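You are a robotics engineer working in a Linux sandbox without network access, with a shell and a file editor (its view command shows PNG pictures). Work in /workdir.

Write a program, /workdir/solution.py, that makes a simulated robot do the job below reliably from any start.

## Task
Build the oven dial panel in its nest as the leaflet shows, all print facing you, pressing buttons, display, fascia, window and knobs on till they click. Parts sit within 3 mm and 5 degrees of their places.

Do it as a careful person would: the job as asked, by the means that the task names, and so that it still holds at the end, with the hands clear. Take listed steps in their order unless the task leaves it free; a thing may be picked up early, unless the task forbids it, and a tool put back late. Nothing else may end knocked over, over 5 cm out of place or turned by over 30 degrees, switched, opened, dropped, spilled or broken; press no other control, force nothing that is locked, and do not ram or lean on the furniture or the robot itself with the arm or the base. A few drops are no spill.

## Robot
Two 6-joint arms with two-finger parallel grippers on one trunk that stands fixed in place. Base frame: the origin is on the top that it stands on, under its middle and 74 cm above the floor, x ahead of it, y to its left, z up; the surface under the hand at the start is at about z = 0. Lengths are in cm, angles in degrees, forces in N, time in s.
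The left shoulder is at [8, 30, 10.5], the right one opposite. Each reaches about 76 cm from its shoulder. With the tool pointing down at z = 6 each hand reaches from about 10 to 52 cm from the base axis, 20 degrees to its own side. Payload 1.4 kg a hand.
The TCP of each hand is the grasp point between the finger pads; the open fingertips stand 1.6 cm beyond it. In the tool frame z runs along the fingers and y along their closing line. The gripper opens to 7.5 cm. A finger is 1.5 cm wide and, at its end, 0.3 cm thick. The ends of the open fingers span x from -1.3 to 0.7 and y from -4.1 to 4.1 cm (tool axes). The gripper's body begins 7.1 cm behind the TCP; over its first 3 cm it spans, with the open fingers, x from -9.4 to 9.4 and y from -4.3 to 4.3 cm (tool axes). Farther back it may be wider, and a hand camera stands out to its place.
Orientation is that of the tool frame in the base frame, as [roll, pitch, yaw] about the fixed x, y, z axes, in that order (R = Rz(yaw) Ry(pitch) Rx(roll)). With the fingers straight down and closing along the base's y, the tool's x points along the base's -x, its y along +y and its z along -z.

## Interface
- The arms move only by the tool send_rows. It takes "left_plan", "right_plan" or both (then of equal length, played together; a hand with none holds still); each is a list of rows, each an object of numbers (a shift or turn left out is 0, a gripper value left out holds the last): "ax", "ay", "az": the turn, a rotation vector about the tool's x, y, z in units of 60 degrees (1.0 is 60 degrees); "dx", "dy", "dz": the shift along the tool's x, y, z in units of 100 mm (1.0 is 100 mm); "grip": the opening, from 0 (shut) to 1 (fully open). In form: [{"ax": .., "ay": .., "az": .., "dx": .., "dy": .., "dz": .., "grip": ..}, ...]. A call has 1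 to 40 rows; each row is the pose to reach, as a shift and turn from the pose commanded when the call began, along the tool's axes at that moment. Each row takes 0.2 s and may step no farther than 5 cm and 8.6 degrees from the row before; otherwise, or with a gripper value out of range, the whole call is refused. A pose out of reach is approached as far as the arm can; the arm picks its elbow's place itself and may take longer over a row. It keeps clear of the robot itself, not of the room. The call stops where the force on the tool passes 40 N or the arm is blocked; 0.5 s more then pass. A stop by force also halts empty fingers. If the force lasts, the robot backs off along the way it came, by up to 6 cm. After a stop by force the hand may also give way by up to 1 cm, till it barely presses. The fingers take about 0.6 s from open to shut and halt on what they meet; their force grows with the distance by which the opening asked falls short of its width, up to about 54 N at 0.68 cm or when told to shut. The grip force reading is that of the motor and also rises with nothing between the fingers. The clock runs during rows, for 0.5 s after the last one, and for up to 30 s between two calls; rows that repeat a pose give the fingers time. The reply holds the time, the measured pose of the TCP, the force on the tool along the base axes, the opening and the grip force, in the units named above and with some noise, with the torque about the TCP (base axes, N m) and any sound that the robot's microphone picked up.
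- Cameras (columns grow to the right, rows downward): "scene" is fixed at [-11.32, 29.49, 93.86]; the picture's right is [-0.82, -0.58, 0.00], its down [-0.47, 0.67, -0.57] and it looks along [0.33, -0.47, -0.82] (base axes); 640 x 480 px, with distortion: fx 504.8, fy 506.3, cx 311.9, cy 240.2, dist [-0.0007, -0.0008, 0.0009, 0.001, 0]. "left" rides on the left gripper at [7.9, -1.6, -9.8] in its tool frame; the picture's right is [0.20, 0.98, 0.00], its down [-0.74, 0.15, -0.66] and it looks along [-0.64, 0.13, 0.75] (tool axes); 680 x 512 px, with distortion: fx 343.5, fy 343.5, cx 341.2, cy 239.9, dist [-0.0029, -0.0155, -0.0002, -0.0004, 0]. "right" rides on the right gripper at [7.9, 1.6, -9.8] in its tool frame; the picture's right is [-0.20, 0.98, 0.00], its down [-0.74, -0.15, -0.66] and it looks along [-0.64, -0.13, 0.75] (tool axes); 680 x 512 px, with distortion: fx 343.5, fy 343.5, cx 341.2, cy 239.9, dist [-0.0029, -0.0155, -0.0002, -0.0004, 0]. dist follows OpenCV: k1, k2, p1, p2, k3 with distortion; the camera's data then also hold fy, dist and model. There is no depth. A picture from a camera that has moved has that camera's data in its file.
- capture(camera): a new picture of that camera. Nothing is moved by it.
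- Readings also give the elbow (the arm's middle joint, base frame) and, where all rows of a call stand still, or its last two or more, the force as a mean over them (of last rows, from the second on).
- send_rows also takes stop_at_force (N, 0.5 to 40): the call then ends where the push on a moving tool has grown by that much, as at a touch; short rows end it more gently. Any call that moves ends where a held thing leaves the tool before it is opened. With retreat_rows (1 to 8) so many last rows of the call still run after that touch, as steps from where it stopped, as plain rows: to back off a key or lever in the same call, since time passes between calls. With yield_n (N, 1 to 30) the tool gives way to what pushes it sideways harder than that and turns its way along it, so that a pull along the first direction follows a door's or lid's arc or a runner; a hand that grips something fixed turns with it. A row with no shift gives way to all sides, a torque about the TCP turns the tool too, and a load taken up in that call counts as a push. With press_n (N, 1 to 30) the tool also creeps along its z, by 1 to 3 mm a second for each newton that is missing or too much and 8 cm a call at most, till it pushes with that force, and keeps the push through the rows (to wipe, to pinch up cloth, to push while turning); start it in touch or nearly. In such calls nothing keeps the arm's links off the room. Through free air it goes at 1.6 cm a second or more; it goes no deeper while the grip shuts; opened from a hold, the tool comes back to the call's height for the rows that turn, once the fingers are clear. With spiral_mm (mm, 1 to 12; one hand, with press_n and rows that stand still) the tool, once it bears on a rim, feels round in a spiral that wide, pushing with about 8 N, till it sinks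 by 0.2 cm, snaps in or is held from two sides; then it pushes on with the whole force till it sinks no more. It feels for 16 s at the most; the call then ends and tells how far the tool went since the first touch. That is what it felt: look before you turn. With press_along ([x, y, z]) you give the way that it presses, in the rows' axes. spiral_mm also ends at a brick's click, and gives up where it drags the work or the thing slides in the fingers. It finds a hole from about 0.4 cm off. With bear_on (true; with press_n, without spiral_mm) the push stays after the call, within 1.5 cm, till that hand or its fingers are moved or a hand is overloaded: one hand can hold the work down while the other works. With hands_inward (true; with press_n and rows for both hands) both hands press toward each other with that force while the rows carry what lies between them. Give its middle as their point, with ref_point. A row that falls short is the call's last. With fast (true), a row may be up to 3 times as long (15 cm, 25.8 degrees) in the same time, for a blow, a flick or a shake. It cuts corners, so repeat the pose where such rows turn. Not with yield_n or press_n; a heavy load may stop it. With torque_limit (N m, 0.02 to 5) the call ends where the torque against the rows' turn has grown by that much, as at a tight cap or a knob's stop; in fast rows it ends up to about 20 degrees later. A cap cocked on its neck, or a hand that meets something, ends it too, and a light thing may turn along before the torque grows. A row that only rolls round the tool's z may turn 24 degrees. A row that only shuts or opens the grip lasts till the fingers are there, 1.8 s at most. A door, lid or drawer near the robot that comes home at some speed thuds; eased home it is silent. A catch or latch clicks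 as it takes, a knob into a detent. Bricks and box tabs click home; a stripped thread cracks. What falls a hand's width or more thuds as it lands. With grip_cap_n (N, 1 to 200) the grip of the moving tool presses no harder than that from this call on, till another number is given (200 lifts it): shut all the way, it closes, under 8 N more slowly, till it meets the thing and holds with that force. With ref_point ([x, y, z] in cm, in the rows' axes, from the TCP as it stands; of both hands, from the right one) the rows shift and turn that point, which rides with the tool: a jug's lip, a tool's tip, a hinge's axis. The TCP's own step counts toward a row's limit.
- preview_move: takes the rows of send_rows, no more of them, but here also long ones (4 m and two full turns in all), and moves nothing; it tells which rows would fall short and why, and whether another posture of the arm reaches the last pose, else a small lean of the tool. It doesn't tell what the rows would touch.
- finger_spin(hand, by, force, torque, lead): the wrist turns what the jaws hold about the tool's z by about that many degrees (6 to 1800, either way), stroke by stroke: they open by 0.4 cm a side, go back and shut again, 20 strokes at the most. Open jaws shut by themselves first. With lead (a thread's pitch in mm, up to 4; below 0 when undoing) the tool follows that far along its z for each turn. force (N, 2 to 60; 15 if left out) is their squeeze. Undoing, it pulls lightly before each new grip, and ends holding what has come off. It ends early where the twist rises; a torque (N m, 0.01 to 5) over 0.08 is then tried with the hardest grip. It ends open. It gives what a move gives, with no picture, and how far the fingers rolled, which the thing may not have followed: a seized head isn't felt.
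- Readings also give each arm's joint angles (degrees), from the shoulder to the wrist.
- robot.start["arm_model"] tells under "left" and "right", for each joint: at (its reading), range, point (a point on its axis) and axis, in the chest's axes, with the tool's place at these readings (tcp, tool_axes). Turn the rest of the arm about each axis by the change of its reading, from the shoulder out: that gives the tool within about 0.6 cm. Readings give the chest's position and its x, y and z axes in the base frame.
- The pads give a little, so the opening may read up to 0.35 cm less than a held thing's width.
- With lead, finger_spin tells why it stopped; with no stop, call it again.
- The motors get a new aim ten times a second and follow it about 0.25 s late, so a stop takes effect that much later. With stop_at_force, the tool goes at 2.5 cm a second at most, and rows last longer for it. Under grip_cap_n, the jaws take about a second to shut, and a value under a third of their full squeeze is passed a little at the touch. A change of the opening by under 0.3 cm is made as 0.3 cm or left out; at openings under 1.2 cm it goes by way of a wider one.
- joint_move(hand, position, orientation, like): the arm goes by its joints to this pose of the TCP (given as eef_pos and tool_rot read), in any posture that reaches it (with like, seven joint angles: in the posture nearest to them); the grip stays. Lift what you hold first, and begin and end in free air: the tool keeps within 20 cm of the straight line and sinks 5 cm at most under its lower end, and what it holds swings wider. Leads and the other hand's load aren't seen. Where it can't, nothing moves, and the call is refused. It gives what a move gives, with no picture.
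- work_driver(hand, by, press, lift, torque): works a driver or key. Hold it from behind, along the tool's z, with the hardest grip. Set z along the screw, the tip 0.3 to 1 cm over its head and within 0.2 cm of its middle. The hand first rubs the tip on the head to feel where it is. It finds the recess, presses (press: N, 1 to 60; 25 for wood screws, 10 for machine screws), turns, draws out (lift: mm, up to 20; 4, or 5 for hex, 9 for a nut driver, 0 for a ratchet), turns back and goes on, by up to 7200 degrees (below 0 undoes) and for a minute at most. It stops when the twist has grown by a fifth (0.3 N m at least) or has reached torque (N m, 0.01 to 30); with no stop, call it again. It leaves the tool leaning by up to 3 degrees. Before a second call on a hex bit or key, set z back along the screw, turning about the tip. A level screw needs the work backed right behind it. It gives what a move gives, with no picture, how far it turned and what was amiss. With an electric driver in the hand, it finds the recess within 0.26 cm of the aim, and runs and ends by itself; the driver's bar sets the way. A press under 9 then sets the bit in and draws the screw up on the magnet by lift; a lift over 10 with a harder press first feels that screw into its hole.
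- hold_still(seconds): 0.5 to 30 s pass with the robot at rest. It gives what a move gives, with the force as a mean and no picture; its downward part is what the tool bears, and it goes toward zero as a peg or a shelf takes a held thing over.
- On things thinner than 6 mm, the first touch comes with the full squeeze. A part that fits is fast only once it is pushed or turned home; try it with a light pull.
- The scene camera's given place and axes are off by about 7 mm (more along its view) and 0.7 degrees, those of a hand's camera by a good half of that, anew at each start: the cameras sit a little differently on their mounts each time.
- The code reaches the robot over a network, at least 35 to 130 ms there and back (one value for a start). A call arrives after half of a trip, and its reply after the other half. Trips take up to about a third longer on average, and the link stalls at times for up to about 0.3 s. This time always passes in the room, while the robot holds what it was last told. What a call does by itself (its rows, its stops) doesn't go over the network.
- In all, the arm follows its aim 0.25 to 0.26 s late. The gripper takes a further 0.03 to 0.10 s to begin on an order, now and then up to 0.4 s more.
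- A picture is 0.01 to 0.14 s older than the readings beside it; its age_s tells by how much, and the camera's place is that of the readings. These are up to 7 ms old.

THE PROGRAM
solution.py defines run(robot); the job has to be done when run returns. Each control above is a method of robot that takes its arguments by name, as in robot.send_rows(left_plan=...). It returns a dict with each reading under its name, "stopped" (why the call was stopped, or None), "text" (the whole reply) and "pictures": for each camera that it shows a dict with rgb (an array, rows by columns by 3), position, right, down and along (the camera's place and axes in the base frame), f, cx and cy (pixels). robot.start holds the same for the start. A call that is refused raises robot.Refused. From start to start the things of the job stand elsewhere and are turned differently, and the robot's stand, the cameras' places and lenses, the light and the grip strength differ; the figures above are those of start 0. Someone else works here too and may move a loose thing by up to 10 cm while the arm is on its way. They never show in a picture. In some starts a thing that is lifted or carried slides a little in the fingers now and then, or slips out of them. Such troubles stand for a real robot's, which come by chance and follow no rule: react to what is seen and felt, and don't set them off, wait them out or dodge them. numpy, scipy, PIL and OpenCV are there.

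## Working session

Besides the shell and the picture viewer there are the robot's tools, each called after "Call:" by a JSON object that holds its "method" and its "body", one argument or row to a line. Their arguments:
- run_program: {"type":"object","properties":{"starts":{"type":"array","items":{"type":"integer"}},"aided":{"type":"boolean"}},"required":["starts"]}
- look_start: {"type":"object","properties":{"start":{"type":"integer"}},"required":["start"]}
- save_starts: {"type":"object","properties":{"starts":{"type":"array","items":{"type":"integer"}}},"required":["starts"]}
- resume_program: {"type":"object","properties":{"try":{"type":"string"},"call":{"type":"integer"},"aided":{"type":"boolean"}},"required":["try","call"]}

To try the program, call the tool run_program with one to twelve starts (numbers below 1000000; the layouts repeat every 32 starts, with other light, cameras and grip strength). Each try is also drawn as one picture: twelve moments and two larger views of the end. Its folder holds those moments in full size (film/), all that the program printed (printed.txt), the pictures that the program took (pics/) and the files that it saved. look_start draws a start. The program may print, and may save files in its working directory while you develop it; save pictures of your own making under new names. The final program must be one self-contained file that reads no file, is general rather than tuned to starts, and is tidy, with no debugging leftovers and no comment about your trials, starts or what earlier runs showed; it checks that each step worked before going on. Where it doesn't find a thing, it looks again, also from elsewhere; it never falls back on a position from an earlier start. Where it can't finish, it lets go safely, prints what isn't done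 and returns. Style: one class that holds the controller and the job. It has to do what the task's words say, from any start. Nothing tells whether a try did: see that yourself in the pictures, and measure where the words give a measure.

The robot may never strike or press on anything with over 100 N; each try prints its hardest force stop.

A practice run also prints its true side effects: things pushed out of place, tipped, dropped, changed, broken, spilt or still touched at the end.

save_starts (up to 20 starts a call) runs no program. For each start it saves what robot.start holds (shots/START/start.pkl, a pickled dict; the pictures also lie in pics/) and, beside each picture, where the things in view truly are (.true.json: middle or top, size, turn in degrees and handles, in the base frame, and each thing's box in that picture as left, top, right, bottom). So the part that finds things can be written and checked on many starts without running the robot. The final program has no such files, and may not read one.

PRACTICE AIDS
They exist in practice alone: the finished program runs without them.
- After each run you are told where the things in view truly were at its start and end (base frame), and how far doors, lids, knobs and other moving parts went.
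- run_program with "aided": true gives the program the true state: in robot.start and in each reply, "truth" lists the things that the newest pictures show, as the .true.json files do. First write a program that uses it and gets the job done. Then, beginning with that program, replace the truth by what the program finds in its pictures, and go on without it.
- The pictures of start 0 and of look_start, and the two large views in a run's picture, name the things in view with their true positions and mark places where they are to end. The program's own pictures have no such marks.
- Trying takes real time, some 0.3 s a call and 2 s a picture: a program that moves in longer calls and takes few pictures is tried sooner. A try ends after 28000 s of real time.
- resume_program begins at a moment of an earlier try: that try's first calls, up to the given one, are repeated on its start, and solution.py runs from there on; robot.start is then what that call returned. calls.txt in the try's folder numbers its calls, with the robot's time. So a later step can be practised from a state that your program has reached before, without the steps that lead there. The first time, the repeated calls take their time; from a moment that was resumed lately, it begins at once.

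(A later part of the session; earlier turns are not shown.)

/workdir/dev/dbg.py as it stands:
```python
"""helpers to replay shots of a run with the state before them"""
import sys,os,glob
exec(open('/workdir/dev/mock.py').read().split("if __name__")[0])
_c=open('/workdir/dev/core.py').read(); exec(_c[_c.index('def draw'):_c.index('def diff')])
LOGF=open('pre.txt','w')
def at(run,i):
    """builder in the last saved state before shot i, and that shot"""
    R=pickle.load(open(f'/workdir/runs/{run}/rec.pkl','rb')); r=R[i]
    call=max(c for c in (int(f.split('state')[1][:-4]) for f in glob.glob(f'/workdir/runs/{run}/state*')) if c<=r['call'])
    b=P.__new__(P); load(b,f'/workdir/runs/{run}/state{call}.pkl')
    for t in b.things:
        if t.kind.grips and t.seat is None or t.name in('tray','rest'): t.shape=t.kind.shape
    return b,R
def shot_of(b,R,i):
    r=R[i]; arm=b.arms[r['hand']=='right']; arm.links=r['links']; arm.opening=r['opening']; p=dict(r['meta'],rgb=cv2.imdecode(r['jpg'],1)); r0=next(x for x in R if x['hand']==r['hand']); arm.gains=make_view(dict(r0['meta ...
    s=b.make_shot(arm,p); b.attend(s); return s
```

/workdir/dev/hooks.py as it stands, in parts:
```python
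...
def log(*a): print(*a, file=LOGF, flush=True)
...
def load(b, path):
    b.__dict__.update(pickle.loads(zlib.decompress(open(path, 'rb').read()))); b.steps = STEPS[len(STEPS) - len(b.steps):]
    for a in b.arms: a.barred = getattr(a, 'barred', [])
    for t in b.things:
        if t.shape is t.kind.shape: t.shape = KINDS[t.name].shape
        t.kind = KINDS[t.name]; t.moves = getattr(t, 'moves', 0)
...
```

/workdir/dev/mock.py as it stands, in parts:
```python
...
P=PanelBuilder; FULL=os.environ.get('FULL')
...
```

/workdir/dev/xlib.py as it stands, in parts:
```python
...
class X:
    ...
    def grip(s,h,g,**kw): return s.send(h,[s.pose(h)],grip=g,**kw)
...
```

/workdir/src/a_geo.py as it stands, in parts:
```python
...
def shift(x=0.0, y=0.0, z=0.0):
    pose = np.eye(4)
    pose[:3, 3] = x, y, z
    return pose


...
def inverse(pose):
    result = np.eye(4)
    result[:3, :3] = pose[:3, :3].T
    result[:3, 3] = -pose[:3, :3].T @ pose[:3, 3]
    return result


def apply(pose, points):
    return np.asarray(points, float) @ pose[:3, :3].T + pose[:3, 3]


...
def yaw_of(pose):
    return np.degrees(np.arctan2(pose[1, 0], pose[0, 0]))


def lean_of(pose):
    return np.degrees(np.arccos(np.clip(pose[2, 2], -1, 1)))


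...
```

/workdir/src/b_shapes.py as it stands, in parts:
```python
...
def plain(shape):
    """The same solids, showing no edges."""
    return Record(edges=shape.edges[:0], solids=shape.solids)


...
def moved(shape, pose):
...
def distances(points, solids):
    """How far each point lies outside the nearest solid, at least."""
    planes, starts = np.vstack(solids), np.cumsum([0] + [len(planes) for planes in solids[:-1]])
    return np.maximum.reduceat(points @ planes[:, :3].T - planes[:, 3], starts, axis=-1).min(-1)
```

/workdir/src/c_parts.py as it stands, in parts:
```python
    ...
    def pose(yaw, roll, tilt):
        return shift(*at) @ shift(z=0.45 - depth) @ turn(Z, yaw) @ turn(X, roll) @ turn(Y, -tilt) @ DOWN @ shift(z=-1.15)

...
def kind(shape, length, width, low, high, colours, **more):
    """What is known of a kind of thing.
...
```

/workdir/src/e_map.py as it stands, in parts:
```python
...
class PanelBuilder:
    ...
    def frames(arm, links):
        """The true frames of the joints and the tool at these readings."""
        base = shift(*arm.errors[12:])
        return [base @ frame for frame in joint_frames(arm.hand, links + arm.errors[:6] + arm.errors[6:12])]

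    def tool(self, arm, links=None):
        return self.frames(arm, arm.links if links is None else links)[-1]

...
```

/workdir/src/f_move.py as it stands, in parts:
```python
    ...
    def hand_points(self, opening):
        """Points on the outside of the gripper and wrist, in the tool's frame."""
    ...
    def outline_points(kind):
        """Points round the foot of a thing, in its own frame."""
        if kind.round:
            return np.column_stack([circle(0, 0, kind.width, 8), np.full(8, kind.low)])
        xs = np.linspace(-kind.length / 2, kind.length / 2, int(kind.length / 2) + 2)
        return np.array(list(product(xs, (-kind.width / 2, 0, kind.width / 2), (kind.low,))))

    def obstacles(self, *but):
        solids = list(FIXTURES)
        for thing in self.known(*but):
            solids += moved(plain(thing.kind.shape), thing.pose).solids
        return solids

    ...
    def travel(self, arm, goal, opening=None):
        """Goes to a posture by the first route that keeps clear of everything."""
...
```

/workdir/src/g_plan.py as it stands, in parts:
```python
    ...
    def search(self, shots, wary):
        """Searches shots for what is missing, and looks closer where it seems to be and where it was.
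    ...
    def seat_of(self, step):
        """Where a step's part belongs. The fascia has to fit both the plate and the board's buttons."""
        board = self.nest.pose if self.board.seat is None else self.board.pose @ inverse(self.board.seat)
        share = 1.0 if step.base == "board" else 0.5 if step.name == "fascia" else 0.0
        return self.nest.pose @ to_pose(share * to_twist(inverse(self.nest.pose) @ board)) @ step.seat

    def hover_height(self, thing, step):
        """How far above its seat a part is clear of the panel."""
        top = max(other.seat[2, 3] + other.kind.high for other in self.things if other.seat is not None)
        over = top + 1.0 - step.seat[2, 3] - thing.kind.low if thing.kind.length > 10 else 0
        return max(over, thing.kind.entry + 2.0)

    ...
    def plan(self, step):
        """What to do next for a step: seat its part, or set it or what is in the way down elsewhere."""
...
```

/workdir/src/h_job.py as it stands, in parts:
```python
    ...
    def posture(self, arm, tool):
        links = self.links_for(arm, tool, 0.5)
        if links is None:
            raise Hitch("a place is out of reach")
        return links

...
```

View /workdir/view/a.png

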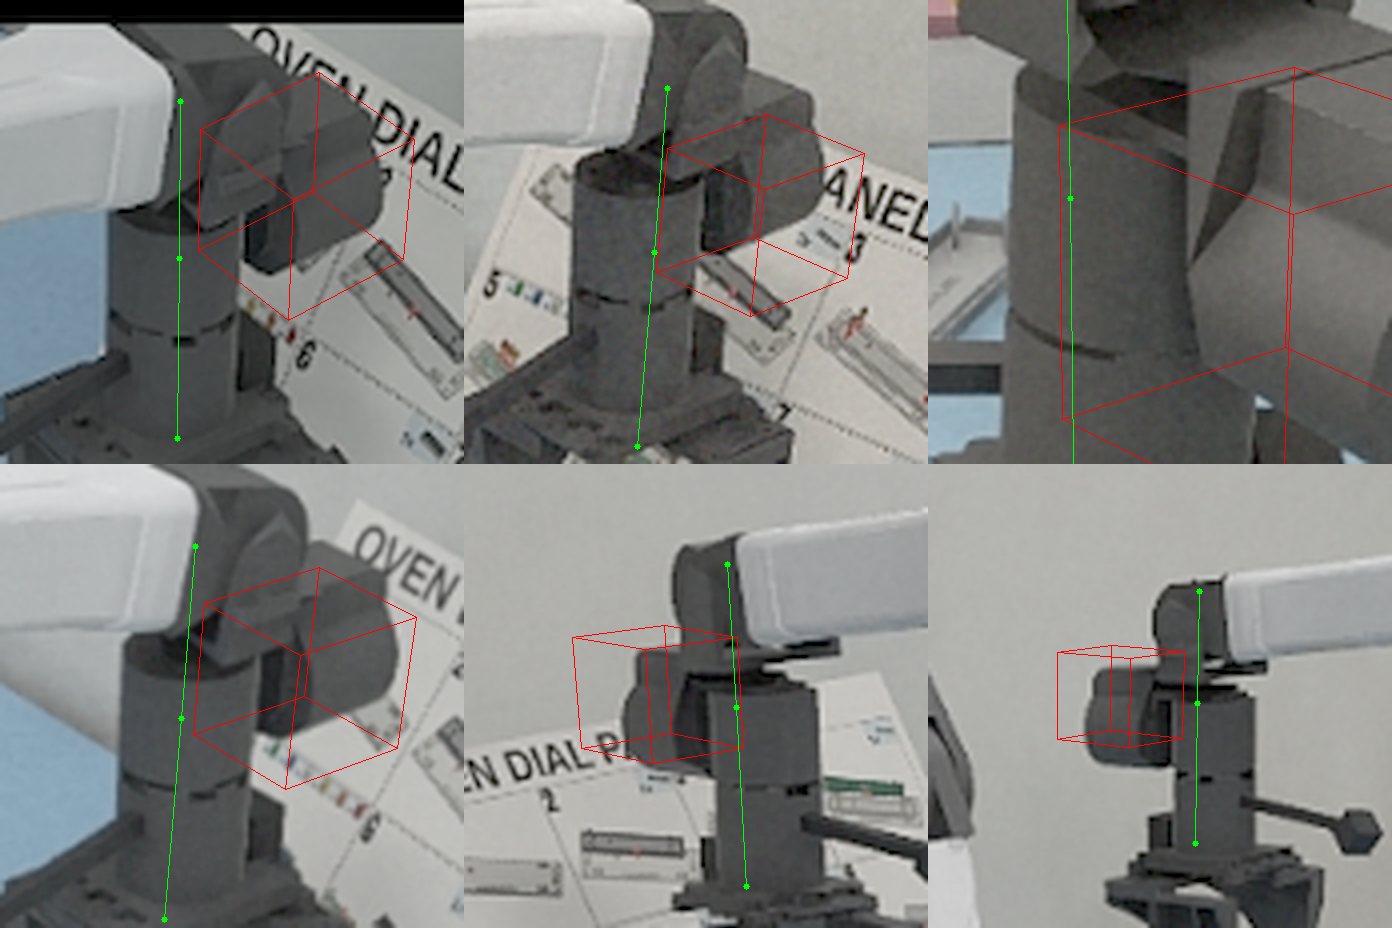

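```bash
cd /workdir/dev && export OMP_NUM_THREADS=1 OPENBLAS_NUM_THREADS=1 && cat > t_a.py <<'E'
exec(open('dbg.py').read())
box3=np.array(list(product((3.5,9.6),(-3,3),(-10.4,-4.4))))
for i in (84,85,96,97,108,109,120,121):
  b,R=at('020_start77',i); s=shot_of(b,R,i); L=b.named['leaflet']; sol=moved(plain(L.kind.shape),L.pose).solids
  F=b.frames(s.arm,s.links)
  print(i,R[i]['call'],'motor gap %.2f'%distances(apply(F[3],box3),sol).min(),'hand gap',distances(apply(F[-1],b.hand_points(3.7)),sol).min().round(2),F[-1][:3,3],L.pose[:3,3],yaw_of(L.pose))
import re
# leaflet estimate against the true middle
true={'019_start33':(60.1,25.1,-88),'019_start34':(55.4,29.4,-88),'020_start72':(60.2,24.4,-96),'020_start75':(58.6,23.7,-87),'020_start77':(58.2,22.7,-85),'020_start78':(49.1,-27.2,-93),'020_start79':(59.5,21.5,-82),'020_start80':(58.1,25.0,-86),'020_start83':(58.3,-20.8,-83)}
for k,v in true.items():
    l=[x for x in open(f'/workdir/runs/{k}/log.txt') if x.startswith('  leaflet')][0].split()
    print(k,np.array(l[1].split(','),float)-v,l[2])
E
python t_a.py
```

```text
84 404 motor gap 0.87 hand gap 2.31 [42.5  21.62  5.55] [55.2  23.18 12.86] -87.0
85 406 motor gap -0.39 hand gap 1.0 [42.76 21.89  3.65] [55.2  23.18 12.86] -87.0
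96 446 motor gap 0.03 hand gap 1.98 [40.69 20.41  5.53] [55.2  23.18 12.86] -87.0
97 448 motor gap -0.85 hand gap 1.19 [41.   20.24  4.41] [55.2  23.18 12.86] -87.0
108 485 motor gap 0.17 hand gap 2.12 [40.58 20.41  5.5 ] [55.2  23.18 12.86] -87.0
109 487 motor gap -1.35 hand gap 0.65 [41.53 20.13  4.1 ] [55.2  23.18 12.86] -87.0
120 530 motor gap 0.17 hand gap 2.12 [40.59 20.44  5.59] [55.2  23.18 12.86] -87.0
121 532 motor gap -1.60 hand gap 0.49 [41.28 20.15  3.64] [55.2  23.18 12.86] -87.0
019_start33 [-2.1 -0.1 -2. ] c159
019_start34 [-2.2 -0.3  1. ] c139
020_start72 [-2.4 -0.2  0. ] c138
020_start75 [-2.3  0.3  0. ] c140
020_start77 [-3.   0.5 -2. ] c166
020_start78 [-1.9 -0.6  0. ] c246
020_start79 [-2.4 -0.6  1. ] c151
020_start80 [-2.1 -0.3  2. ] c188
020_start83 [-2.2 -0.7 -1. ] c168
```

```bash
cd /workdir && awk '/^STEP fascia/{p=1} p' runs/020_start85/log.txt | grep -v "nest s\|board s" | cut -c1-230 | head -40; grep -n "held plate" runs/020_start85/log.txt; grep -n "SLID" runs/020_start8[23]/log.txt
```

```text
STEP fascia [0.  0.  4.1] call 431 clock 751.7 real 1398 cpu 76
  take fascia [ 35.64 -61.94   3.3 ] right tilt 15 w 5.8 cost 0.2 q [-47.  35.  80.  52.  -3. -17.] call 431
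      #98 accept fascia s0.69 n317 [ 35.42 -61.65   3.3 ] yaw 115.0 lean 0.1
      #99 fascia s0.66 n315 True moved [ 0.02  0.   -0.01  0.32 -0.34 -0.02]
    settle 1 calls [-0.11  0.05 -0.22] [ 0.67  0.95 -0.04]
    settle 1 calls [ 0.01 -0.    0.12] [-0.02  0.08  0.04]
    taken: w 5.75 off [-0.01  0.   -0.14 -0.   -0.02  0.  ]
  seat fascia q [ 10.  -7. 127.  57.  16.  81.] call 441
      TEXT ['stopped in row 37 (right hand): the held thing left the tool; the commanded pose is now the measured one'] call 442
HITCH the fascia slipped out of the fingers call 442 shot 100 in build>advance>seat>insert>travel>send
SURVEY call 442 shot 100
    resync [-0.05  0.01 -0.01  0.01  0.01  0.05]
  leaflet 51.9,-25.7,-87 c141 s0; tray 18.2,-59.0,95 c80 s82; rest 40.7,8.5,-88 c86 s91; fascia 37.3,-39.1,71 c58 s48; window 44.7,4.1,92 c79 s92; knob 21.4,-64.2,-0 c64 s72; knob 21.5,-68.6,0 c63 s70
STEP fascia [0.  0.  4.1] call 539 clock 1004.8 real 1700 cpu 123
  take fascia [ 37.26 -39.06   3.28] right tilt 0 w 5.8 cost 0.2 q [-24.  16. 108.  57.   1. -84.] call 539
      last seek s0.39 n168
HITCH the fascia isn't where it was call 541 shot 143 in build>advance>take>examine
SURVEY call 541 shot 143
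  leaflet 51.9,-25.7,-87 c141 s0; tray 18.3,-58.7,95 c81 s80; rest 40.7,8.5,-88 c86 s91; fascia MISSING; window 44.8,4.2,92 c83 s89; knob 21.6,-68.6,0 c63 s69; knob 21.6,-63.9,0 c58 s88
STEP fascia [0.  0.  4.1] call 645 clock 1289.3 real 2055 cpu 199
HITCH the fascia wasn't found call 645 shot 189 in build>advance>plan
SURVEY call 645 shot 189
  leaflet 51.9,-25.7,-87 c141 s0; tray 18.7,-58.8,95 c79 s80; rest 40.7,8.5,-88 c85 s91; fascia MISSING; window 44.7,4.2,92 c83 s89; knob 21.4,-64.1,0 c63 s71; knob 22.1,-68.7,-0 c75 s78
STEP fascia [0.  0.  4.1] call 748 clock 1558.4 real 2388 cpu 271
HITCH the fascia wasn't found call 748 shot 235 in build>advance>plan
~~~~~~~~~^^
  File "solution.py", line 1678, in g
    r = f(*a, **k) if static else f(self, *a, **k)
                                  ~^^^^^^^^^^^^^^^
  File "solution.py", line 1613, in advance
    way = self.plan(step)
  File "solution.py", line 1390, in plan
    raise Hitch("the %s wasn't found" % step.name)
<run_path>.Hitch: the fascia wasn't found

During handling of the above exception, another exception occurred:

Traceback (most recent call last):
  File "solution.py", line 1771, in run
    try: b.build()
13:      #13 held plate s0.51 n101 | s0.69 n129 SLID [ 0.65 -0.05  0.49  0.14  1.8  -0.48] w 5.73
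15:      #14 held plate s0.65 n121 | s0.83 n154 SLID [ 0.1   0.04  0.29 -0.18 -1.88  0.28] w 5.73
18:      #15 held plate s0.85 n159 | s0.85 n159 vs taken [-0.    0.   -0.   -0.13  0.04  0.02] w 5.73
21:      #16 held plate s0.85 n160 | s0.85 n160 vs taken [ 0.    0.    0.   -0.11  0.02  0.01] w 5.73
runs/020_start82/log.txt:160:      #43 held board s0.26 n43 | s0.65 n106 SLID [-0.23 -0.06  0.26 -0.15 -2.45 -0.78] w 0.80
runs/020_start82/log.txt:562:      #113 held fascia s0.38 n152 | s0.57 n227 SLID [-0.23  0.    0.07 -0.75  0.18  0.19] w 5.76
runs/020_start83/log.txt:591:      #122 held knob s0.19 n6 | s0.51 n16 SLID [ 0.18  0.    0.19 -0.18  0.88 -0.  ] w 2.64
```

```bash
cd /workdir/dev && export OMP_NUM_THREADS=1 OPENBLAS_NUM_THREADS=1 && python rv.py 020_start85 "142:raw;13:raw" 1; grep -n "^44[0-3]" ../runs/020_start85/calls.txt | cut -c1-200; sed -n 8,24p ../runs/020_start85/log.txt | cut -c1-160
```

```text
440:440 771.0 s send_rows
441:441 773.1 s send_rows
442:442 781.7 s send_rows
443:443 782.5 s joint_move
      #12 plate s0.58 n133 True moved [-0.07  0.01 -0.05 -0.01  0.07  0.09]
    settle 1 calls [0.03 0.13 0.06] [ 0.66 -0.29  0.04]
    settle 8 calls [0.04 0.15 0.56] [-0.42  0.24  0.34]
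    taken: w 5.73 off [ 0.09 -0.   -0.5   0.    0.76  0.  ]
  seat plate q [ 21.  -1. 129.  53.  -0.  69.] call 43
      #13 held plate s0.51 n101 | s0.69 n129 SLID [ 0.65 -0.05  0.49  0.14  1.8  -0.48] w 5.73
      #13 nest s0.80 n74 True moved [-0.07 -0.31 -0.   -0.5   0.11 -0.03]
      #14 held plate s0.65 n121 | s0.83 n154 SLID [ 0.1   0.04  0.29 -0.18 -1.88  0.28] w 5.73
      #14 nest s0.81 n120 True moved [ 0.04 -0.02  0.18 -0.14 -0.16 -0.04]
    settle 2 calls [ 0.01  0.04 -0.01] [ 0.27  0.92 -0.18]
      #15 held plate s0.85 n159 | s0.85 n159 vs taken [-0.    0.   -0.   -0.13  0.04  0.02] w 5.73
      #15 nest s0.84 n121 True moved [-0.04  0.04  0.05 -0.01  0.07  0.07]
    settle 1 calls [-0.03  0.01 -0.01] [ 0.3   1.05 -0.14]
      #16 held plate s0.85 n160 | s0.85 n160 vs taken [ 0.    0.    0.   -0.11  0.02  0.01] w 5.73
      #16 nest s0.82 n116 True moved [-0.    0.    0.01 -0.1  -0.01  0.06]
    settle 0 calls [-0.03  0.   -0.01] [ 0.28  1.   -0.18]
      stage 1.25 [0.02 0.03 1.25] F [-0.4, -0.1, 0.6]
```

View /workdir/view/a.png

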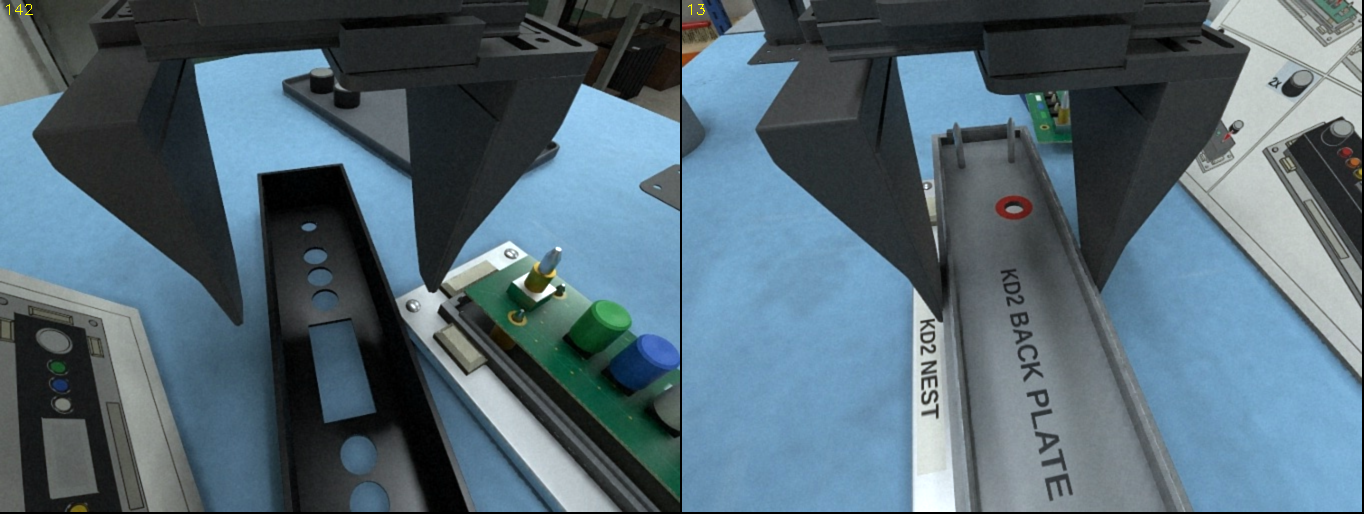

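```bash
cd /workdir/dev && export OMP_NUM_THREADS=1 OPENBLAS_NUM_THREADS=1 && cat > t_a.py <<'E'
exec(open('dbg.py').read())
C=pickle.load(open('/workdir/runs/020_start85/ctl.pkl','rb'))
k=[i for i,c in enumerate(C) if c[7]=='fascia']
for i in range(k[0]-1,k[-1]+3):
    c=C[i]; print(c[1],c[2],'->',c[4],'end',c[5],c[6],c[7])
b,R=at('020_start85',99); arm=b.arms[1]; t=b.named['fascia']
way=b.plan(b.steps[0]); print(way.pick.grip.tilt,way.seats)
arm.links=arm.joints=C[k[-1]][5]; arm.command=C[k[-1]][4]; arm.opening=5.75; t.grasp=inverse(way.pick.grip.pose); arm.held=t; t.pose=None
def send(arm,rows,*a,**kw):
    sol=b.obstacles()
    for i,q in enumerate(rows):
        T=b.tool(arm,q); P=apply(T@t.grasp,b.outline_points(t.kind)); print(i+1,q.round(),(T@t.grasp)[:3,3],'yaw %.0f lean %.0f'%(yaw_of(T@t.grasp),lean_of(T@t.grasp)),'low %.1f gap %.1f'%(P[:,2].min(),distances(P,sol).min()))
b.send=send; b.park=lambda a:0
step=b.steps[0]
b.travel(arm,b.posture(arm,b.seat_of(step)@shift(z=b.hover_height(t,step))@inverse(t.grasp)))
E
python t_a.py | cut -c1-220; ls ../runs/020_start85/film
```

```text
set_fingers [-46.83  34.18  80.3   51.67  -4.   -16.95] -> [-46.85  33.24  80.41  51.63  -4.31 -16.92] end [-46.68  34.1   80.38  51.6   -4.13 -16.99] 4 None
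glide [-46.68  34.1   80.38  51.6   -4.13 -16.99] -> [-46.68  32.13  74.55  58.01  -4.13 -16.99] end [-46.61  33.62  74.77  58.04  -4.23 -16.99] 7 fascia
travel [-4.43 -6.65 97.71 82.42 10.13 61.16] -> [-40. -10.  88.  85.   0.   0.] end [-39.92  -9.48  88.28  84.81   0.53   0.79] 17 None
sweep [39.63 -9.32 87.15 85.07  0.27  0.55] -> [ 55   8  72  85  26 -90] end [ 54.67   7.28  72.82  84.9   25.63 -89.67] 19 None
15 True
1 [-47.  32.  72.  61.  -4. -17.] [ 35.82 -62.08   8.73] yaw 115 lean 2 low 5.0 gap 3.9
2 [-47.  33.  68.  64.  -4. -17.] [ 35.86 -62.13   9.91] yaw 115 lean 2 low 6.2 gap 5.1
3 [-47.  33.  65.  66.  -4. -17.] [ 35.86 -62.12  11.1 ] yaw 115 lean 2 low 7.4 gap 6.3
4 [-47.  33.  62.  69.  -4. -17.] [ 35.82 -62.08  12.27] yaw 115 lean 2 low 8.5 gap 7.5
5 [-47.  33.  59.  72.  -4. -17.] [ 35.74 -61.99  13.44] yaw 115 lean 2 low 9.7 gap 8.6
6 [-47.  33.  59.  72.  -4. -17.] [ 35.74 -61.99  13.44] yaw 115 lean 2 low 9.7 gap 8.6
7 [-45.  32.  61.  72.  -4. -14.] [ 35.99 -60.8   13.76] yaw 119 lean 2 low 10.1 gap 9.0
8 [-44.  31.  62.  73.  -3. -12.] [ 36.21 -59.62  14.07] yaw 123 lean 1 low 10.5 gap 9.1
9 [-43.  29.  63.  73.  -3. -10.] [ 36.38 -58.45  14.37] yaw 127 lean 1 low 10.9 gap 8.5
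10 [-41.  28.  64.  73.  -2.  -7.] [ 36.52 -57.29  14.66] yaw 130 lean 1 low 11.2 gap 8.3
11 [-40.  27.  66.  74.  -2.  -5.] [ 36.62 -56.14  14.94] yaw 134 lean 2 low 11.5 gap 8.2
12 [-38.  26.  67.  74.  -1.  -2.] [ 36.68 -55.    15.21] yaw 138 lean 2 low 11.7 gap 7.6
13 [-37.  24.  68.  74.  -1.   0.] [ 36.71 -53.88  15.47] yaw 142 lean 2 low 11.8 gap 7.2
14 [-36.  23.  69.  75.  -0.   3.] [ 36.71 -52.77  15.71] yaw 146 lean 3 low 12.0 gap 7.0
15 [-34.  22.  71.  75.   0.   5.] [ 36.67 -51.68  15.95] yaw 150 lean 3 low 12.1 gap 6.8
16 [-33.  20.  72.  75.   1.   8.] [ 36.6  -50.6   16.17] yaw 154 lean 3 low 12.3 gap 6.0
17 [-32.  19.  73.  76.   1.  10.] [ 36.5  -49.54  16.38] yaw 158 lean 3 low 12.4 gap 4.6
18 [-30.  18.  74.  76.   2.  13.] [ 36.37 -48.5   16.57] yaw 162 lean 4 low 12.5 gap 3.1
19 [-29.  16.  76.  76.   2.  15.] [ 36.22 -47.47  16.76] yaw 166 lean 4 low 12.6 gap 3.2
20 [-28.  15.  77.  77.   3.  18.] [ 36.03 -46.46  16.93] yaw 169 lean 4 low 12.8 gap 3.3
21 [-26.  14.  78.  77.   3.  20.] [ 35.82 -45.47  17.09] yaw 173 lean 4 low 12.9 gap 3.5
22 [-25.  13.  80.  77.   3.  23.] [ 35.59 -44.5   17.23] yaw 177 lean 4 low 13.0 gap 3.8
23 [-23.  11.  81.  78.   4.  25.] [ 35.33 -43.55  17.37] yaw -179 lean 5 low 13.1 gap 4.2
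24 [-22.  10.  82.  78.   4.  28.] [ 35.05 -42.62  17.48] yaw -175 lean 5 low 13.2 gap 4.5
25 [-21.   9.  83.  78.   5.  30.] [ 34.75 -41.71  17.59] yaw -171 lean 5 low 13.2 gap 4.6
26 [-19.   7.  85.  79.   5.  33.] [ 34.43 -40.82  17.68] yaw -167 lean 5 low 13.3 gap 4.8
27 [-18.   6.  86.  79.   6.  35.] [ 34.09 -39.94  17.76] yaw -163 lean 5 low 13.4 gap 5.1
28 [-17.   5.  87.  79.   6.  38.] [ 33.73 -39.09  17.82] yaw -159 lean 5 low 13.4 gap 5.5
29 [-15.   3.  88.  80.   7.  40.] [ 33.35 -38.26  17.87] yaw -155 lean 5 low 13.5 gap 5.9
30 [-14.   2.  90.  80.   7.  43.] [ 32.95 -37.44  17.91] yaw -152 lean 5 low 13.5 gap 6.3
31 [-13.   1.  91.  80.   8.  45.] [ 32.54 -36.65  17.93] yaw -148 lean 5 low 13.6 gap 6.8
32 [-11.  -0.  92.  81.   8.  48.] [ 32.11 -35.87  17.94] yaw -144 lean 5 low 13.6 gap 7.4
33 [-10.  -2.  93.  81.   9.  50.] [ 31.66 -35.12  17.94] yaw -140 lean 4 low 13.6 gap 8.0
34 [-8. -3. 95. 81.  9. 53.] [ 31.2  -34.38  17.92] yaw -136 lean 4 low 13.6 gap 8.1
35 [-7. -4. 96. 82. 10. 55.] [ 30.73 -33.67  17.89] yaw -132 lean 4 low 13.6 gap 8.1
36 [-6. -6. 97. 82. 10. 58.] [ 30.25 -32.97  17.85] yaw -128 lean 4 low 13.6 gap 7.7
37 [-4. -7. 99. 82. 11. 60.] [ 29.75 -32.29  17.79] yaw -124 lean 4 low 13.6 gap 7.6
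38 [ -3.  -8. 100.  83.  11.  63.] [ 29.24 -31.63  17.72] yaw -121 lean 4 low 13.6 gap 7.6
39 [ -2.  -9. 101.  83.  12.  65.] [ 28.71 -30.99  17.64] yaw -117 lean 3 low 13.6 gap 7.6
40 [ -0. -11. 102.  83.  12.  68.] [ 28.18 -30.37  17.54] yaw -113 lean 3 low 13.5 gap 7.5
41 [  1. -12. 104.  84.  13.  70.] [ 27.63 -29.77  17.43] yaw -109 lean 3 low 13.5 gap 7.4
42 [  1. -12. 104.  84.  13.  70.] [ 27.63 -29.77  17.43] yaw -109 lean 3 low 13.5 gap 7.4
43 [  2. -12. 105.  82.  13.  72.] [ 27.9  -29.17  16.6 ] yaw -106 lean 3 low 12.7 gap 6.7
44 [  4. -11. 107.  81.  14.  73.] [ 28.11 -28.56  15.77] yaw -104 lean 2 low 12.0 gap 5.9
45 [  5. -11. 108.  79.  14.  75.] [ 28.29 -27.94  14.93] yaw -101 lean 2 low 11.2 gap 5.2
46 [  6. -10. 110.  78.  15.  76.] [ 28.42 -27.32  14.09] yaw -98 lean 1 low 10.5 gap 4.4
47 [  7. -10. 111.  76.  15.  78.] [ 28.5  -26.69  13.25] yaw -95 lean 1 low 9.7 gap 3.7
48 [  8.  -9. 113.  74.  16.  79.] [ 28.53 -26.05  12.4 ] yaw -93 lean 1 low 9.0 gap 2.9
49 [ 10.  -9. 114.  73.  16.  81.] [ 28.52 -25.42  11.56] yaw -90 lean 0 low 8.2 gap 2.2
50 [ 10.  -9. 114.  73.  16.  81.] [ 28.52 -25.42  11.56] yaw -90 lean 0 low 8.2 gap 2.2
51 [ 10.  -9. 117.  71.  16.  81.] [ 28.52 -25.42  10.54] yaw -90 lean 0 low 7.2 gap 1.2
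52 [ 10.  -9. 117.  71.  16.  81.] [ 28.52 -25.42  10.54] yaw -90 lean 0 low 7.2 gap 1.2
53 [ 10.  -9. 117.  71.  16.  81.] [ 28.52 -25.42  10.54] yaw -90 lean 0 low 7.2 gap 1.2
00_0s.png
01_36s.png
02_112s.png
03_165s.png
04_246s.png
05_353s.png
06_543s.png
07_752s.png
08_997s.png
09_1187s.png
10_1393s.png
11_1559s.png
```

```bash
cd /workdir && cat > dev/slides.py <<'E'
import glob,re,sys,numpy as np
np.set_printoptions(precision=2,suppress=True,linewidth=200)
for f in sorted(sum((glob.glob(f'/workdir/runs/{r}_start*/log.txt') for r in sys.argv[1:]),[])):
    prev=None
    for l in open(f):
        if l.startswith('  take'): prev=None
        m=re.search(r'#(\d+) held (\w+) s([\d.]+) n(\d+) \| s([\d.]+) n(\d+) (SLID|vs taken) \[(.*)\]',l)
        if m:
            v=np.array(m[8].split(),float); d=v if prev is None or m[7]=='SLID' else v-prev
            if np.abs(d[:3]).max()>.17 or np.abs(d[3:]).max()>4.5 or max(float(m[3]),float(m[5]))<.4: print(f.split('/')[3][:3],f.split('start')[1].split('/')[0],m[1],m[2],m[3],m[5],m[7][:2],'first' if prev is None else 'later',d)
            prev=v*0 if m[7]=='SLID' else v
E
python dev/slides.py 017 019 020
```

```text
017 34 59 plate 0.76 0.76 vs first [ 0.2  -0.01  0.06  0.37 -0.29  0.06]
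017 34 63 plate 0.74 0.75 vs first [ 0.19 -0.01  0.05  0.33 -0.62  0.24]
017 34 75 spacer 0.20 0.31 vs first [0. 0. 0. 0. 0. 0.]
017 34 86 spacer 0.26 0.35 vs first [0. 0. 0. 0. 0. 0.]
017 56 13 plate 0.48 0.77 SL first [ 0.77  0.    0.75  0.05 -0.11  0.41]
019 33 24 spacer 0.26 0.56 SL later [-0.01  0.01  0.25  0.01 -1.34 -0.  ]
019 33 83 yellow 0.31 0.87 SL first [0.14 0.   0.19 0.04 0.75 0.  ]
019 33 108 display 0.50 0.53 SL first [  0.03   0.02   0.18 -26.45   1.25   2.97]
019 33 122 fascia 0.79 0.79 vs first [ 0.02 -0.    0.19 -0.1  -0.03 -0.21]
019 34 30 plate 0.76 0.76 vs first [ 0.2  -0.01  0.03  0.33 -0.23  0.12]
019 34 45 spacer 0.29 0.39 vs first [0. 0. 0. 0. 0. 0.]
019 34 146 blue 0.02 0.86 SL first [ 0.12 -0.    0.09 -0.04 -5.32 -0.  ]
019 34 156 display 0.58 0.81 vs first [ 0.02  0.06  0.24 -0.02 -2.55 -1.18]
019 34 180 window 0.55 0.68 vs later [-0.17  0.   -0.03 -0.17 -4.82 -0.12]
019 69 12 plate 0.56 0.62 vs first [-0.2   0.   -0.03 -0.07  0.76 -0.2 ]
019 69 100 window 0.16 0.25 vs first [0. 0. 0. 0. 0. 0.]
020 78 115 window 0.36 0.36 vs first [-0.03 -0.    0.   -0.03  0.26 -0.08]
020 79 106 fascia 0.71 0.71 vs first [-0.03  0.    0.26  0.18 -0.08 -0.08]
020 80 92 fascia 0.75 0.76 vs first [ 0.18 -0.   -0.18  0.    3.94  0.03]
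020 82 43 board 0.26 0.65 SL first [-0.23 -0.06  0.26 -0.15 -2.45 -0.78]
020 82 109 fascia 0.70 0.70 vs first [-0.21 -0.    0.05 -0.31  0.09  0.2 ]
020 82 113 fascia 0.38 0.57 SL later [-0.23  0.    0.07 -0.75  0.18  0.19]
020 83 111 window 0.17 0.25 vs first [0. 0. 0. 0. 0. 0.]
020 83 122 knob 0.19 0.51 SL later [ 0.18  0.    0.19 -0.18  0.88 -0.  ]
020 85 13 plate 0.51 0.69 SL first [ 0.65 -0.05  0.49  0.14  1.8  -0.48]
020 85 14 plate 0.65 0.83 SL later [ 0.1   0.04  0.29 -0.18 -1.88  0.28]
```

```bash
cd /workdir && awk '/seat fascia/{p=1} p' runs/020_start82/log.txt | grep "seat fa\|held\|nest\|board\|eased\|SEATED\|HITCH\|taken" | cut -c1-130 | awk 'NR<=22 || (NR>=92 && NR<=135)' | sed 's/vs taken//; s/True moved//; s/  */ /g'
```

```text
 seat fascia q [-41. 10. 111. 61. -1. -51.] call 484
 #109 held fascia s0.70 n278 | s0.70 n280 [-0.21 -0. 0.05 -0.31 0.09 0.2 ] w 5.76
 #109 nest s0.89 n83 [-0.17 -0.03 -0.12 -0.12 0.36 0.03]
 #109 board s0.54 n99 [ 0.02 0. -0.04 -0.04 -0. -0.02]
 #110 held fascia s0.57 n226 | s0.61 n243 [-0.2 0. 0.06 -0.53 0.11 0.19] w 5.76
 #110 nest s0.95 n70 [-0.04 -0.01 -0.01 -0.03 0.06 0.16]
 #110 board s0.44 n49 [ 0.03 -0.01 0.14 0.2 0.04 -0.14]
 #111 held fascia s0.59 n234 | s0.63 n249 [-0.2 0. 0.06 -0.46 0.1 0.2 ] w 5.76
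 #111 nest s0.95 n70 [-0. 0.02 -0. 0.03 0. 0.09]
 #111 board s0.45 n51 [ 0.03 -0.02 0.06 0.1 0.06 -0.1 ]
 #112 held fascia s0.55 n219 | s0.61 n243 [-0.2 0. 0.06 -0.47 0.12 0.2 ] w 5.76
 #112 nest s0.95 n70 [ 0. -0.01 0. -0.04 -0. 0.03]
 #112 board s0.43 n48 [ 0.03 -0.02 0.03 0.08 0.05 -0.07]
 eased [-0.01 0.04 0.37] F [0.8, 0.3, -0.2]
 #113 held fascia s0.38 n152 | s0.57 n227 SLID [-0.23 0. 0.07 -0.75 0.18 0.19] w 5.76
 #113 nest s0.94 n68 [ 0.03 0.03 0.01 0.05 -0.06 0.04]
 #113 board s0.50 n61 [ 0.03 -0.01 0.02 0.06 0.08 -0.08]
 #114 held fascia s0.58 n231 | s0.58 n231 [-0.01 -0. 0.01 -0.19 0.01 0. ] w 5.76
 #114 nest s0.95 n71 [-0.03 0.01 -0. 0.03 0.05 0.09]
 #114 board s0.43 n51 [ 0.01 -0.02 -0.01 0. 0.09 -0.08]
 #115 held fascia s0.60 n238 | s0.60 n239 [-0.01 -0. 0.01 -0.2 0.01 -0. ] w 5.76
 #115 nest s0.92 n68 [-0.06 0.02 -0. 0.06 0.1 0.09]
 #136 board s0.47 n54 [-0. -0. 0.01 0.02 0.08 -0.01]
 eased [ 0.21 -0.04 0.45] F [1.0, 1.5, -0.5]
 #137 held fascia s0.64 n251 | s0.64 n251 [-0.04 0.01 -0.02 -0.21 -2.24 -0.39] w 5.76
 #137 nest s0.93 n67 [-0.01 -0.02 -0. -0.04 0.02 0.02]
 #137 board s0.50 n59 [ 0.01 -0. 0.01 0.04 0.12 -0.09]
 #138 held fascia s0.60 n236 | s0.60 n236 [-0.04 0. -0.02 0.01 -2.24 -0.37] w 5.76
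 #138 nest s0.92 n98 [-0.02 0.05 -0.1 0.18 0.03 0.1 ]
 #138 board s0.48 n50 [-0.01 0.05 0.01 0.03 0.07 0.13]
 #139 held fascia s0.57 n224 | s0.59 n227 [-0.02 0. -0.02 -0.07 -2.21 -0.36] w 5.76
 #139 nest s0.92 n94 [-0.01 -0.11 -0.08 -0.15 -0. -0.05]
 #139 board s0.48 n54 [0.02 0.03 0.03 0.04 0.04 0.04]
 eased [-0.15 0.14 0.46] F [1.1, 0.9, 0.6]
 #140 held fascia s0.60 n235 | s0.60 n237 [-0.04 0. -0.02 0.01 -2.41 -0.39] w 5.76
 #140 nest s0.86 n84 [ 0.07 0.01 -0.09 0.04 -0.13 0.02]
 #140 board s0.50 n62 [-0.01 0.01 0.04 0.05 0.05 -0. ]
 #141 held fascia s0.57 n225 | s0.57 n224 [-0.04 0. -0.02 -0.13 -2.42 -0.39] w 5.76
 #141 nest s0.95 n70 [-0.01 -0.04 -0. -0.09 0.02 -0.02]
 #141 board s0.45 n53 [-0.01 0.01 0.02 0.02 0.08 -0.05]
 #142 held fascia s0.55 n217 | s0.56 n219 [-0.03 0. -0.02 -0.12 -2.39 -0.38] w 5.76
 #142 nest s0.94 n63 [-0.03 -0.03 -0.01 -0.05 0.06 -0.08]
 #142 board s0.51 n69 [-0.01 -0.01 0.02 0.04 0.09 -0.02]
 eased [-0.09 -0.12 0.45] F [0.7, 0.7, -0.6]
 #143 held fascia s0.54 n212 | s0.54 n213 [-0.04 0.01 -0.03 -0.06 -2.94 -0.42] w 5.76
 #143 nest s0.94 n65 [ 0.01 0.04 0. 0.08 -0.02 0.04]
 #143 board s0.53 n78 [ 0. -0.02 -0.03 0.02 0.08 -0.09]
 #144 held fascia s0.58 n226 | s0.58 n225 [-0.04 0. -0.02 0.05 -2.96 -0.42] w 5.76
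 #144 nest s0.89 n95 [ 0.01 0.03 -0.09 0.12 -0.02 0.03]
 #144 board s0.46 n48 [ 0. -0. 0. 0.02 0.04 0.07]
 #145 held fascia s0.59 n230 | s0.59 n230 [-0.05 0. -0.02 0. -2.96 -0.42] w 5.76
 #145 nest s0.94 n80 [-0. -0.06 -0.02 -0.11 -0. -0.05]
 #145 board s0.45 n50 [ 0.01 -0.02 0.02 0.05 0.05 -0.03]
 eased [0.19 0.12 0.52] F [-0.8, 2.1, -0.3]
 #146 held fascia s0.61 n237 | s0.62 n243 [-0.05 0. -0.03 0.2 -3.19 -0.43] w 5.76
 #146 nest s0.93 n81 [-0.01 -0.02 -0.06 -0.03 0.01 0.05]
 #146 board s0.51 n62 [ 0.01 -0.01 0.03 0.07 0.08 -0.05]
 #147 held fascia s0.58 n225 | s0.59 n230 [-0.05 0.01 -0.03 -0.06 -3.19 -0.46] w 5.76
 #147 nest s0.93 n68 [ 0.01 0.03 0. 0.06 -0.01 -0. ]
 #147 board s0.44 n55 [-0.01 -0.01 0.05 0.06 0.06 -0.01]
 #148 held fascia s0.58 n226 | s0.58 n225 [-0.06 0.01 -0.02 -0.12 -3.19 -0.45] w 5.76
 #148 nest s0.94 n67 [-0.02 -0.04 0. -0.08 0.04 0.01]
 #148 board s0.44 n54 [-0.01 -0.03 0.01 0.04 0.05 -0.06]
 eased [ 0.18 -0.06 0.5 ] F [-0.8, 0.2, -1.0]
 #149 held fascia s0.59 n228 | s0.59 n229 [-0.06 0.01 -0.03 -0.09 -3.77 -0.47] w 5.76
 #149 nest s0.92 n65 [-0.01 0.02 0. 0.04 0. 0.05]
```

```bash
cd /workdir/dev && export OMP_NUM_THREADS=1 OPENBLAS_NUM_THREADS=1 && cat rv.py | head -30; python rv.py 020_start82 "113" 2
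```

```text
"""rv.py RUN_start idx[:name|:raw|:x,y,w,h];.. [scale]  -- draws recorded fits"""
from core import *
def shape_of(name,parts):
    s=KINDS[name.strip('*')].carried if '*' in name else KINDS[name].shape
    if name=='nest' or name=='board' and parts>5:
        own=np.eye(4) if name=='nest' else STEPS[5].seat; L=[s]
        for st in STEPS[0 if name=='nest' else 6:parts]:
            m=moved(KINDS[st.name].fitted,inverse(own)@st.seat); L.append(m if st.base==name and st.name!='board' else plain(m))
        s=joined(L)
    return s
def rec(run): return pickle.load(open(f'/workdir/runs/{run}/rec.pkl','rb'))
def view_of(r,grip=True):
    p=dict(r['meta']); p['rgb']=cv2.imdecode(r['jpg'],1); v=make_view(p)
    if grip: cover_gripper(v,r['hand'],r['mount'],r['opening'])
    return v
if __name__=='__main__':
    R=rec(sys.argv[1]); sc=float(sys.argv[3]) if len(sys.argv)>3 else 1.3; ims=[]
    for spec in sys.argv[2].split(';' if ';' in sys.argv[2] or ':' in sys.argv[2] else ','):
        if not spec: continue
        i,*o=spec.split(':'); r=R[int(i)]; raw='raw' in o; v=view_of(r,not raw)
        names=[x for x in o if x.strip('*') in KINDS]; box=[x for x in o if ',' in x]
        items=[] if raw else [(shape_of(f[0],f[4] if isinstance(f[4],int) else 0),f[1]) for f in r['fits'] if not names or f[0] in names]
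        im=draw(v,items,sc,crop=bool(names) and not box)
        if box: x,y,w,h=(np.array(box[0].split(','),int)*sc).astype(int); im=im[y:y+h,x:x+w].copy()
        cv2.putText(im,i,(3,14),0,.5,(0,255,255)); ims.append(im)
    sheet(ims)
```

View /workdir/view/a.png

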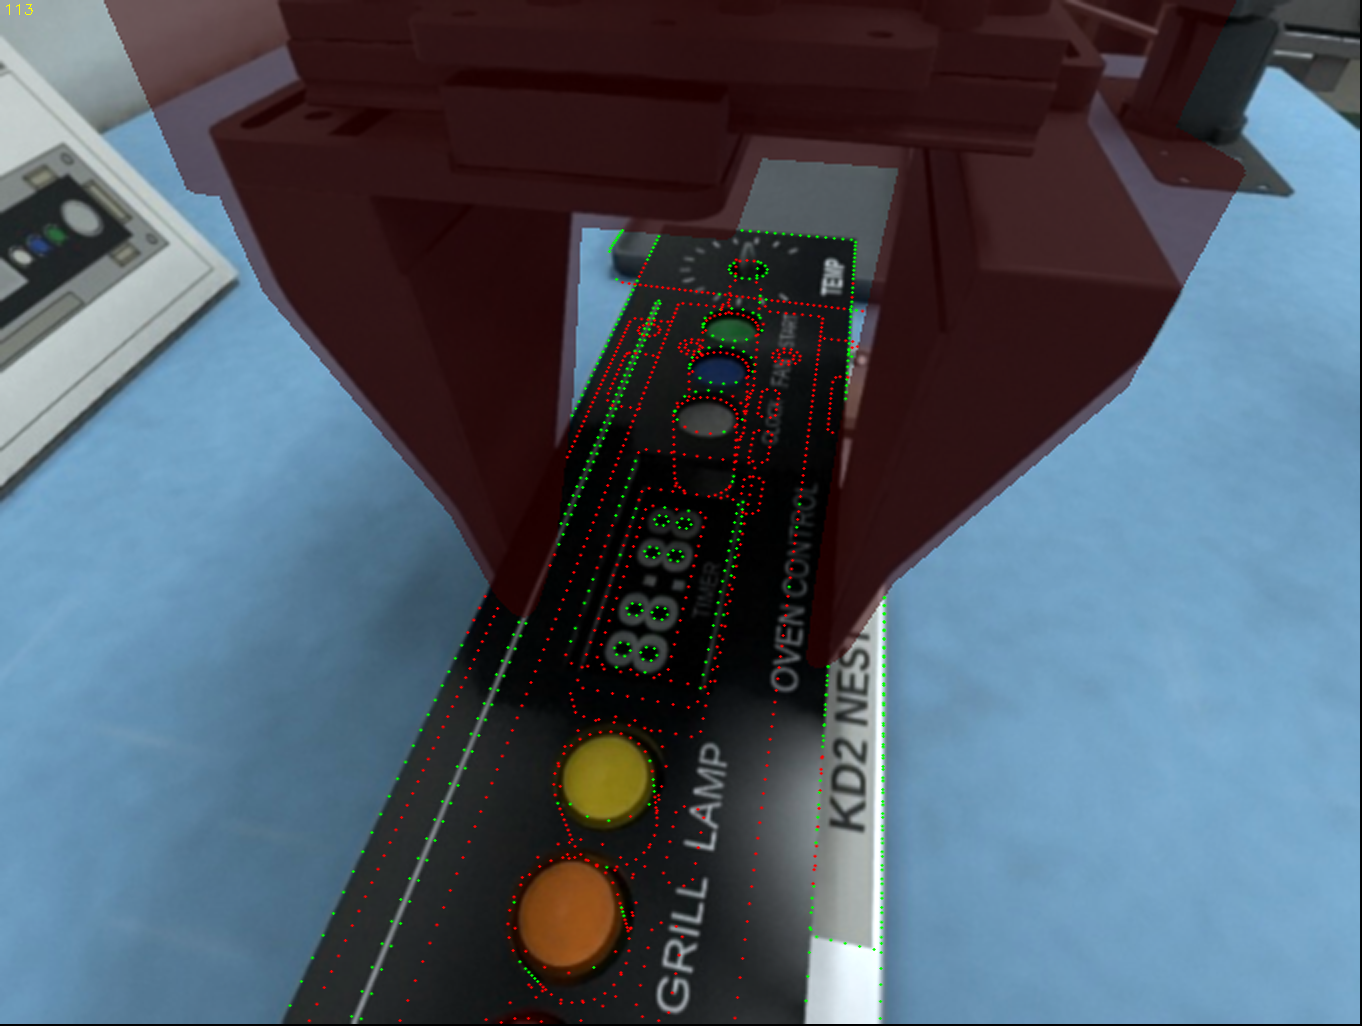

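```bash
cd /workdir && awk '/seat blue/,/SEATED/' runs/020_start84/log.txt | grep -v "nest s\|board s" | cut -c1-130 | head -20; awk '/seat knob/,/SEATED/' runs/020_start72/log.txt | grep -v "nest s\|board s" | cut -c1-130 | tail -12; grep -B6 -A4 "left 2.1\|left 2.0" runs/020_start75/log.txt | cut -c1-130; grep -n "STEP fascia" runs/020_start82/log.txt runs/020_start75/log.txt
```

```text
  seat blue q [59. 36. 71. 61.  9. 30.] call 355
      #80 held blue s0.77 n13 | s0.77 n13 vs taken [ 0.02 -0.01  0.02 -0.03 -0.41  0.  ] w 1.28
      #81 held blue s0.73 n12 | s0.73 n12 vs taken [ 0.02  0.    0.03  0.   -0.18 -0.  ] w 1.28
    settle 0 calls [-0.03 -0.    0.11] [-0.3  -0.07 -0.05]
      stage 0.95 [-0.01  0.02  1.16] F [1.2, 2.1, 2.3]
    lower: left 1.16 [-0.01  0.02  1.16] [-0.04  0.03 -0.01] F [1.2, 2.1, 2.3]
    push 8 [   0.42   -0.27    0.24    2.53   -1.09 -179.97] F [0.9, -0.3, 8.5]
    push 15 [   0.41   -0.26    0.08    2.06   -0.79 -179.94] F [-1.2, -1.0, 17.1]
    push 22 [  0.51  -0.27  -0.13  -2.51   0.81 179.98] F [-1.4, -2.1, 22.1]
    push 30 [   0.66   -0.36   -0.75    3.48   -1.38 -179.95] F [-1.4, -2.0, 29.4]
    eased [ 0.27 -0.15  0.4 ] F [2.7, 3.3, 2.2]
      #82 held blue s0.86 n14 | s0.86 n14 vs taken [ 0.02 -0.01  0.03 -0.03 -0.27  0.  ] w 1.28
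      #83 held blue s0.78 n13 | s0.79 n13 vs taken [ 0.02 -0.    0.03 -0.02 -0.16 -0.  ] w 1.28
    settle 2 calls [ 0.01  0.03 -0.  ] [-0.44 -0.32 -0.86]
      #84 held blue s0.83 n14 | s0.84 n14 vs taken [ 0.02 -0.01  0.02 -0.02 -0.44  0.  ] w 1.28
    settle 1 calls [ 0.   -0.02 -0.03] [-0.24 -0.13 -2.14]
      #85 held blue s0.77 n13 | s0.78 n13 vs taken [ 0.02 -0.01  0.02 -0.02 -0.55  0.  ] w 1.28
    settle 0 calls [ 0.05 -0.   -0.04] [-0.08 -0.18 -2.21]
      stage 0.95 [0.14 0.13 1.07] F [2.2, 1.3, -0.1]
      stage 0.65 [ 0.02 -0.07  0.5 ] F [2.1, 1.8, 0.1]
    settle 0 calls [-0.    0.04 -0.02] [-0.32  0.91 -0.36]
      stage 1.45 [0.02 0.08 1.6 ] F [0.8, 3.6, 0.1]
      stage 1.15 [0.04 0.14 1.22] F [0.3, 2.8, 1.4]
      stage 0.55 [0.06 0.25 1.11] F [1.5, 4.4, 1.8]
    lower: left 1.11 [0.06 0.25 1.11] [ 0.44 -0.1   0.19] F [1.5, 4.4, 1.8]
    push 8 [  0.24  -0.21  -0.19  -0.15  -2.88 -90.11] F [0.3, -0.1, 8.5]
      TEXT ['heard: snap'] call 660
    push 15 [  0.38  -0.19  -0.45  -0.18  -2.25 -90.13] F [-0.5, -0.4, 16.4]
    eased [ 0.13  0.04 -0.08] F [0.4, 2.9, 2.1]
      #163 at seat knob s0.64 n40
    height seen 0.03
    SEATED knob [ -0.     0.05   0.03  -0.02  -0.11 -90.  ]
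      #26 held spacer s0.43 n10 | s0.48 n11 vs taken [-0.02  0.01 -0.   -0.   -0.13  0.  ] w 1.04
      #26 nest s0.58 n171 True moved [ 0.01 -0.    0.05 -0.01  0.06  0.08]
    settle 0 calls [-0.03 -0.03 -0.12] [-0.23 -0.29  0.46]
      stage 2.75 [0.13 0.   2.8 ] F [0.6, 0.4, 1.6]
      stage 2.45 [-0.06 -0.03  2.4 ] F [1.1, 0.0, 1.1]
      stage 1.85 [ 0.01 -0.03  2.1 ] F [-0.2, 0.4, 3.3]
    lower: left 2.10 [ 0.01 -0.03  2.1 ] [-0.01  0.05  0.05] F [-0.2, 0.4, 3.3]
    push 6 [ 0.    0.12  1.18 -0.11 -0.32 90.56] F [-0.1, -0.5, 1.5]
    push 12 [ 0.08  0.13 -0.34 -0.44 -0.48 90.49] F [-0.2, 0.2, 3.6]
    eased [ 0.08  0.17 -0.3 ] F [-0.7, 0.7, 0.4]
      #27 nest s0.58 n176 True moved [-0.01  0.04  0.02  0.07  0.1   0.06]
runs/020_start82/log.txt:509:STEP fascia [0.  0.  4.1] call 455 clock 839.4 real 1518 cpu 86
runs/020_start82/log.txt:528:STEP fascia [0.  0.  4.1] call 474 clock 882.1 real 1569 cpu 90
runs/020_start82/log.txt:784:STEP fascia [0.  0.  4.1] call 713 clock 1214.2 real 2269 cpu 126
runs/020_start75/log.txt:473:STEP fascia [0.  0.  4.1] call 493 clock 898.1 real 1509 cpu 121
runs/020_start75/log.txt:491:STEP fascia [0.  0.  4.1] call 513 clock 941.0 real 1556 cpu 125
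```

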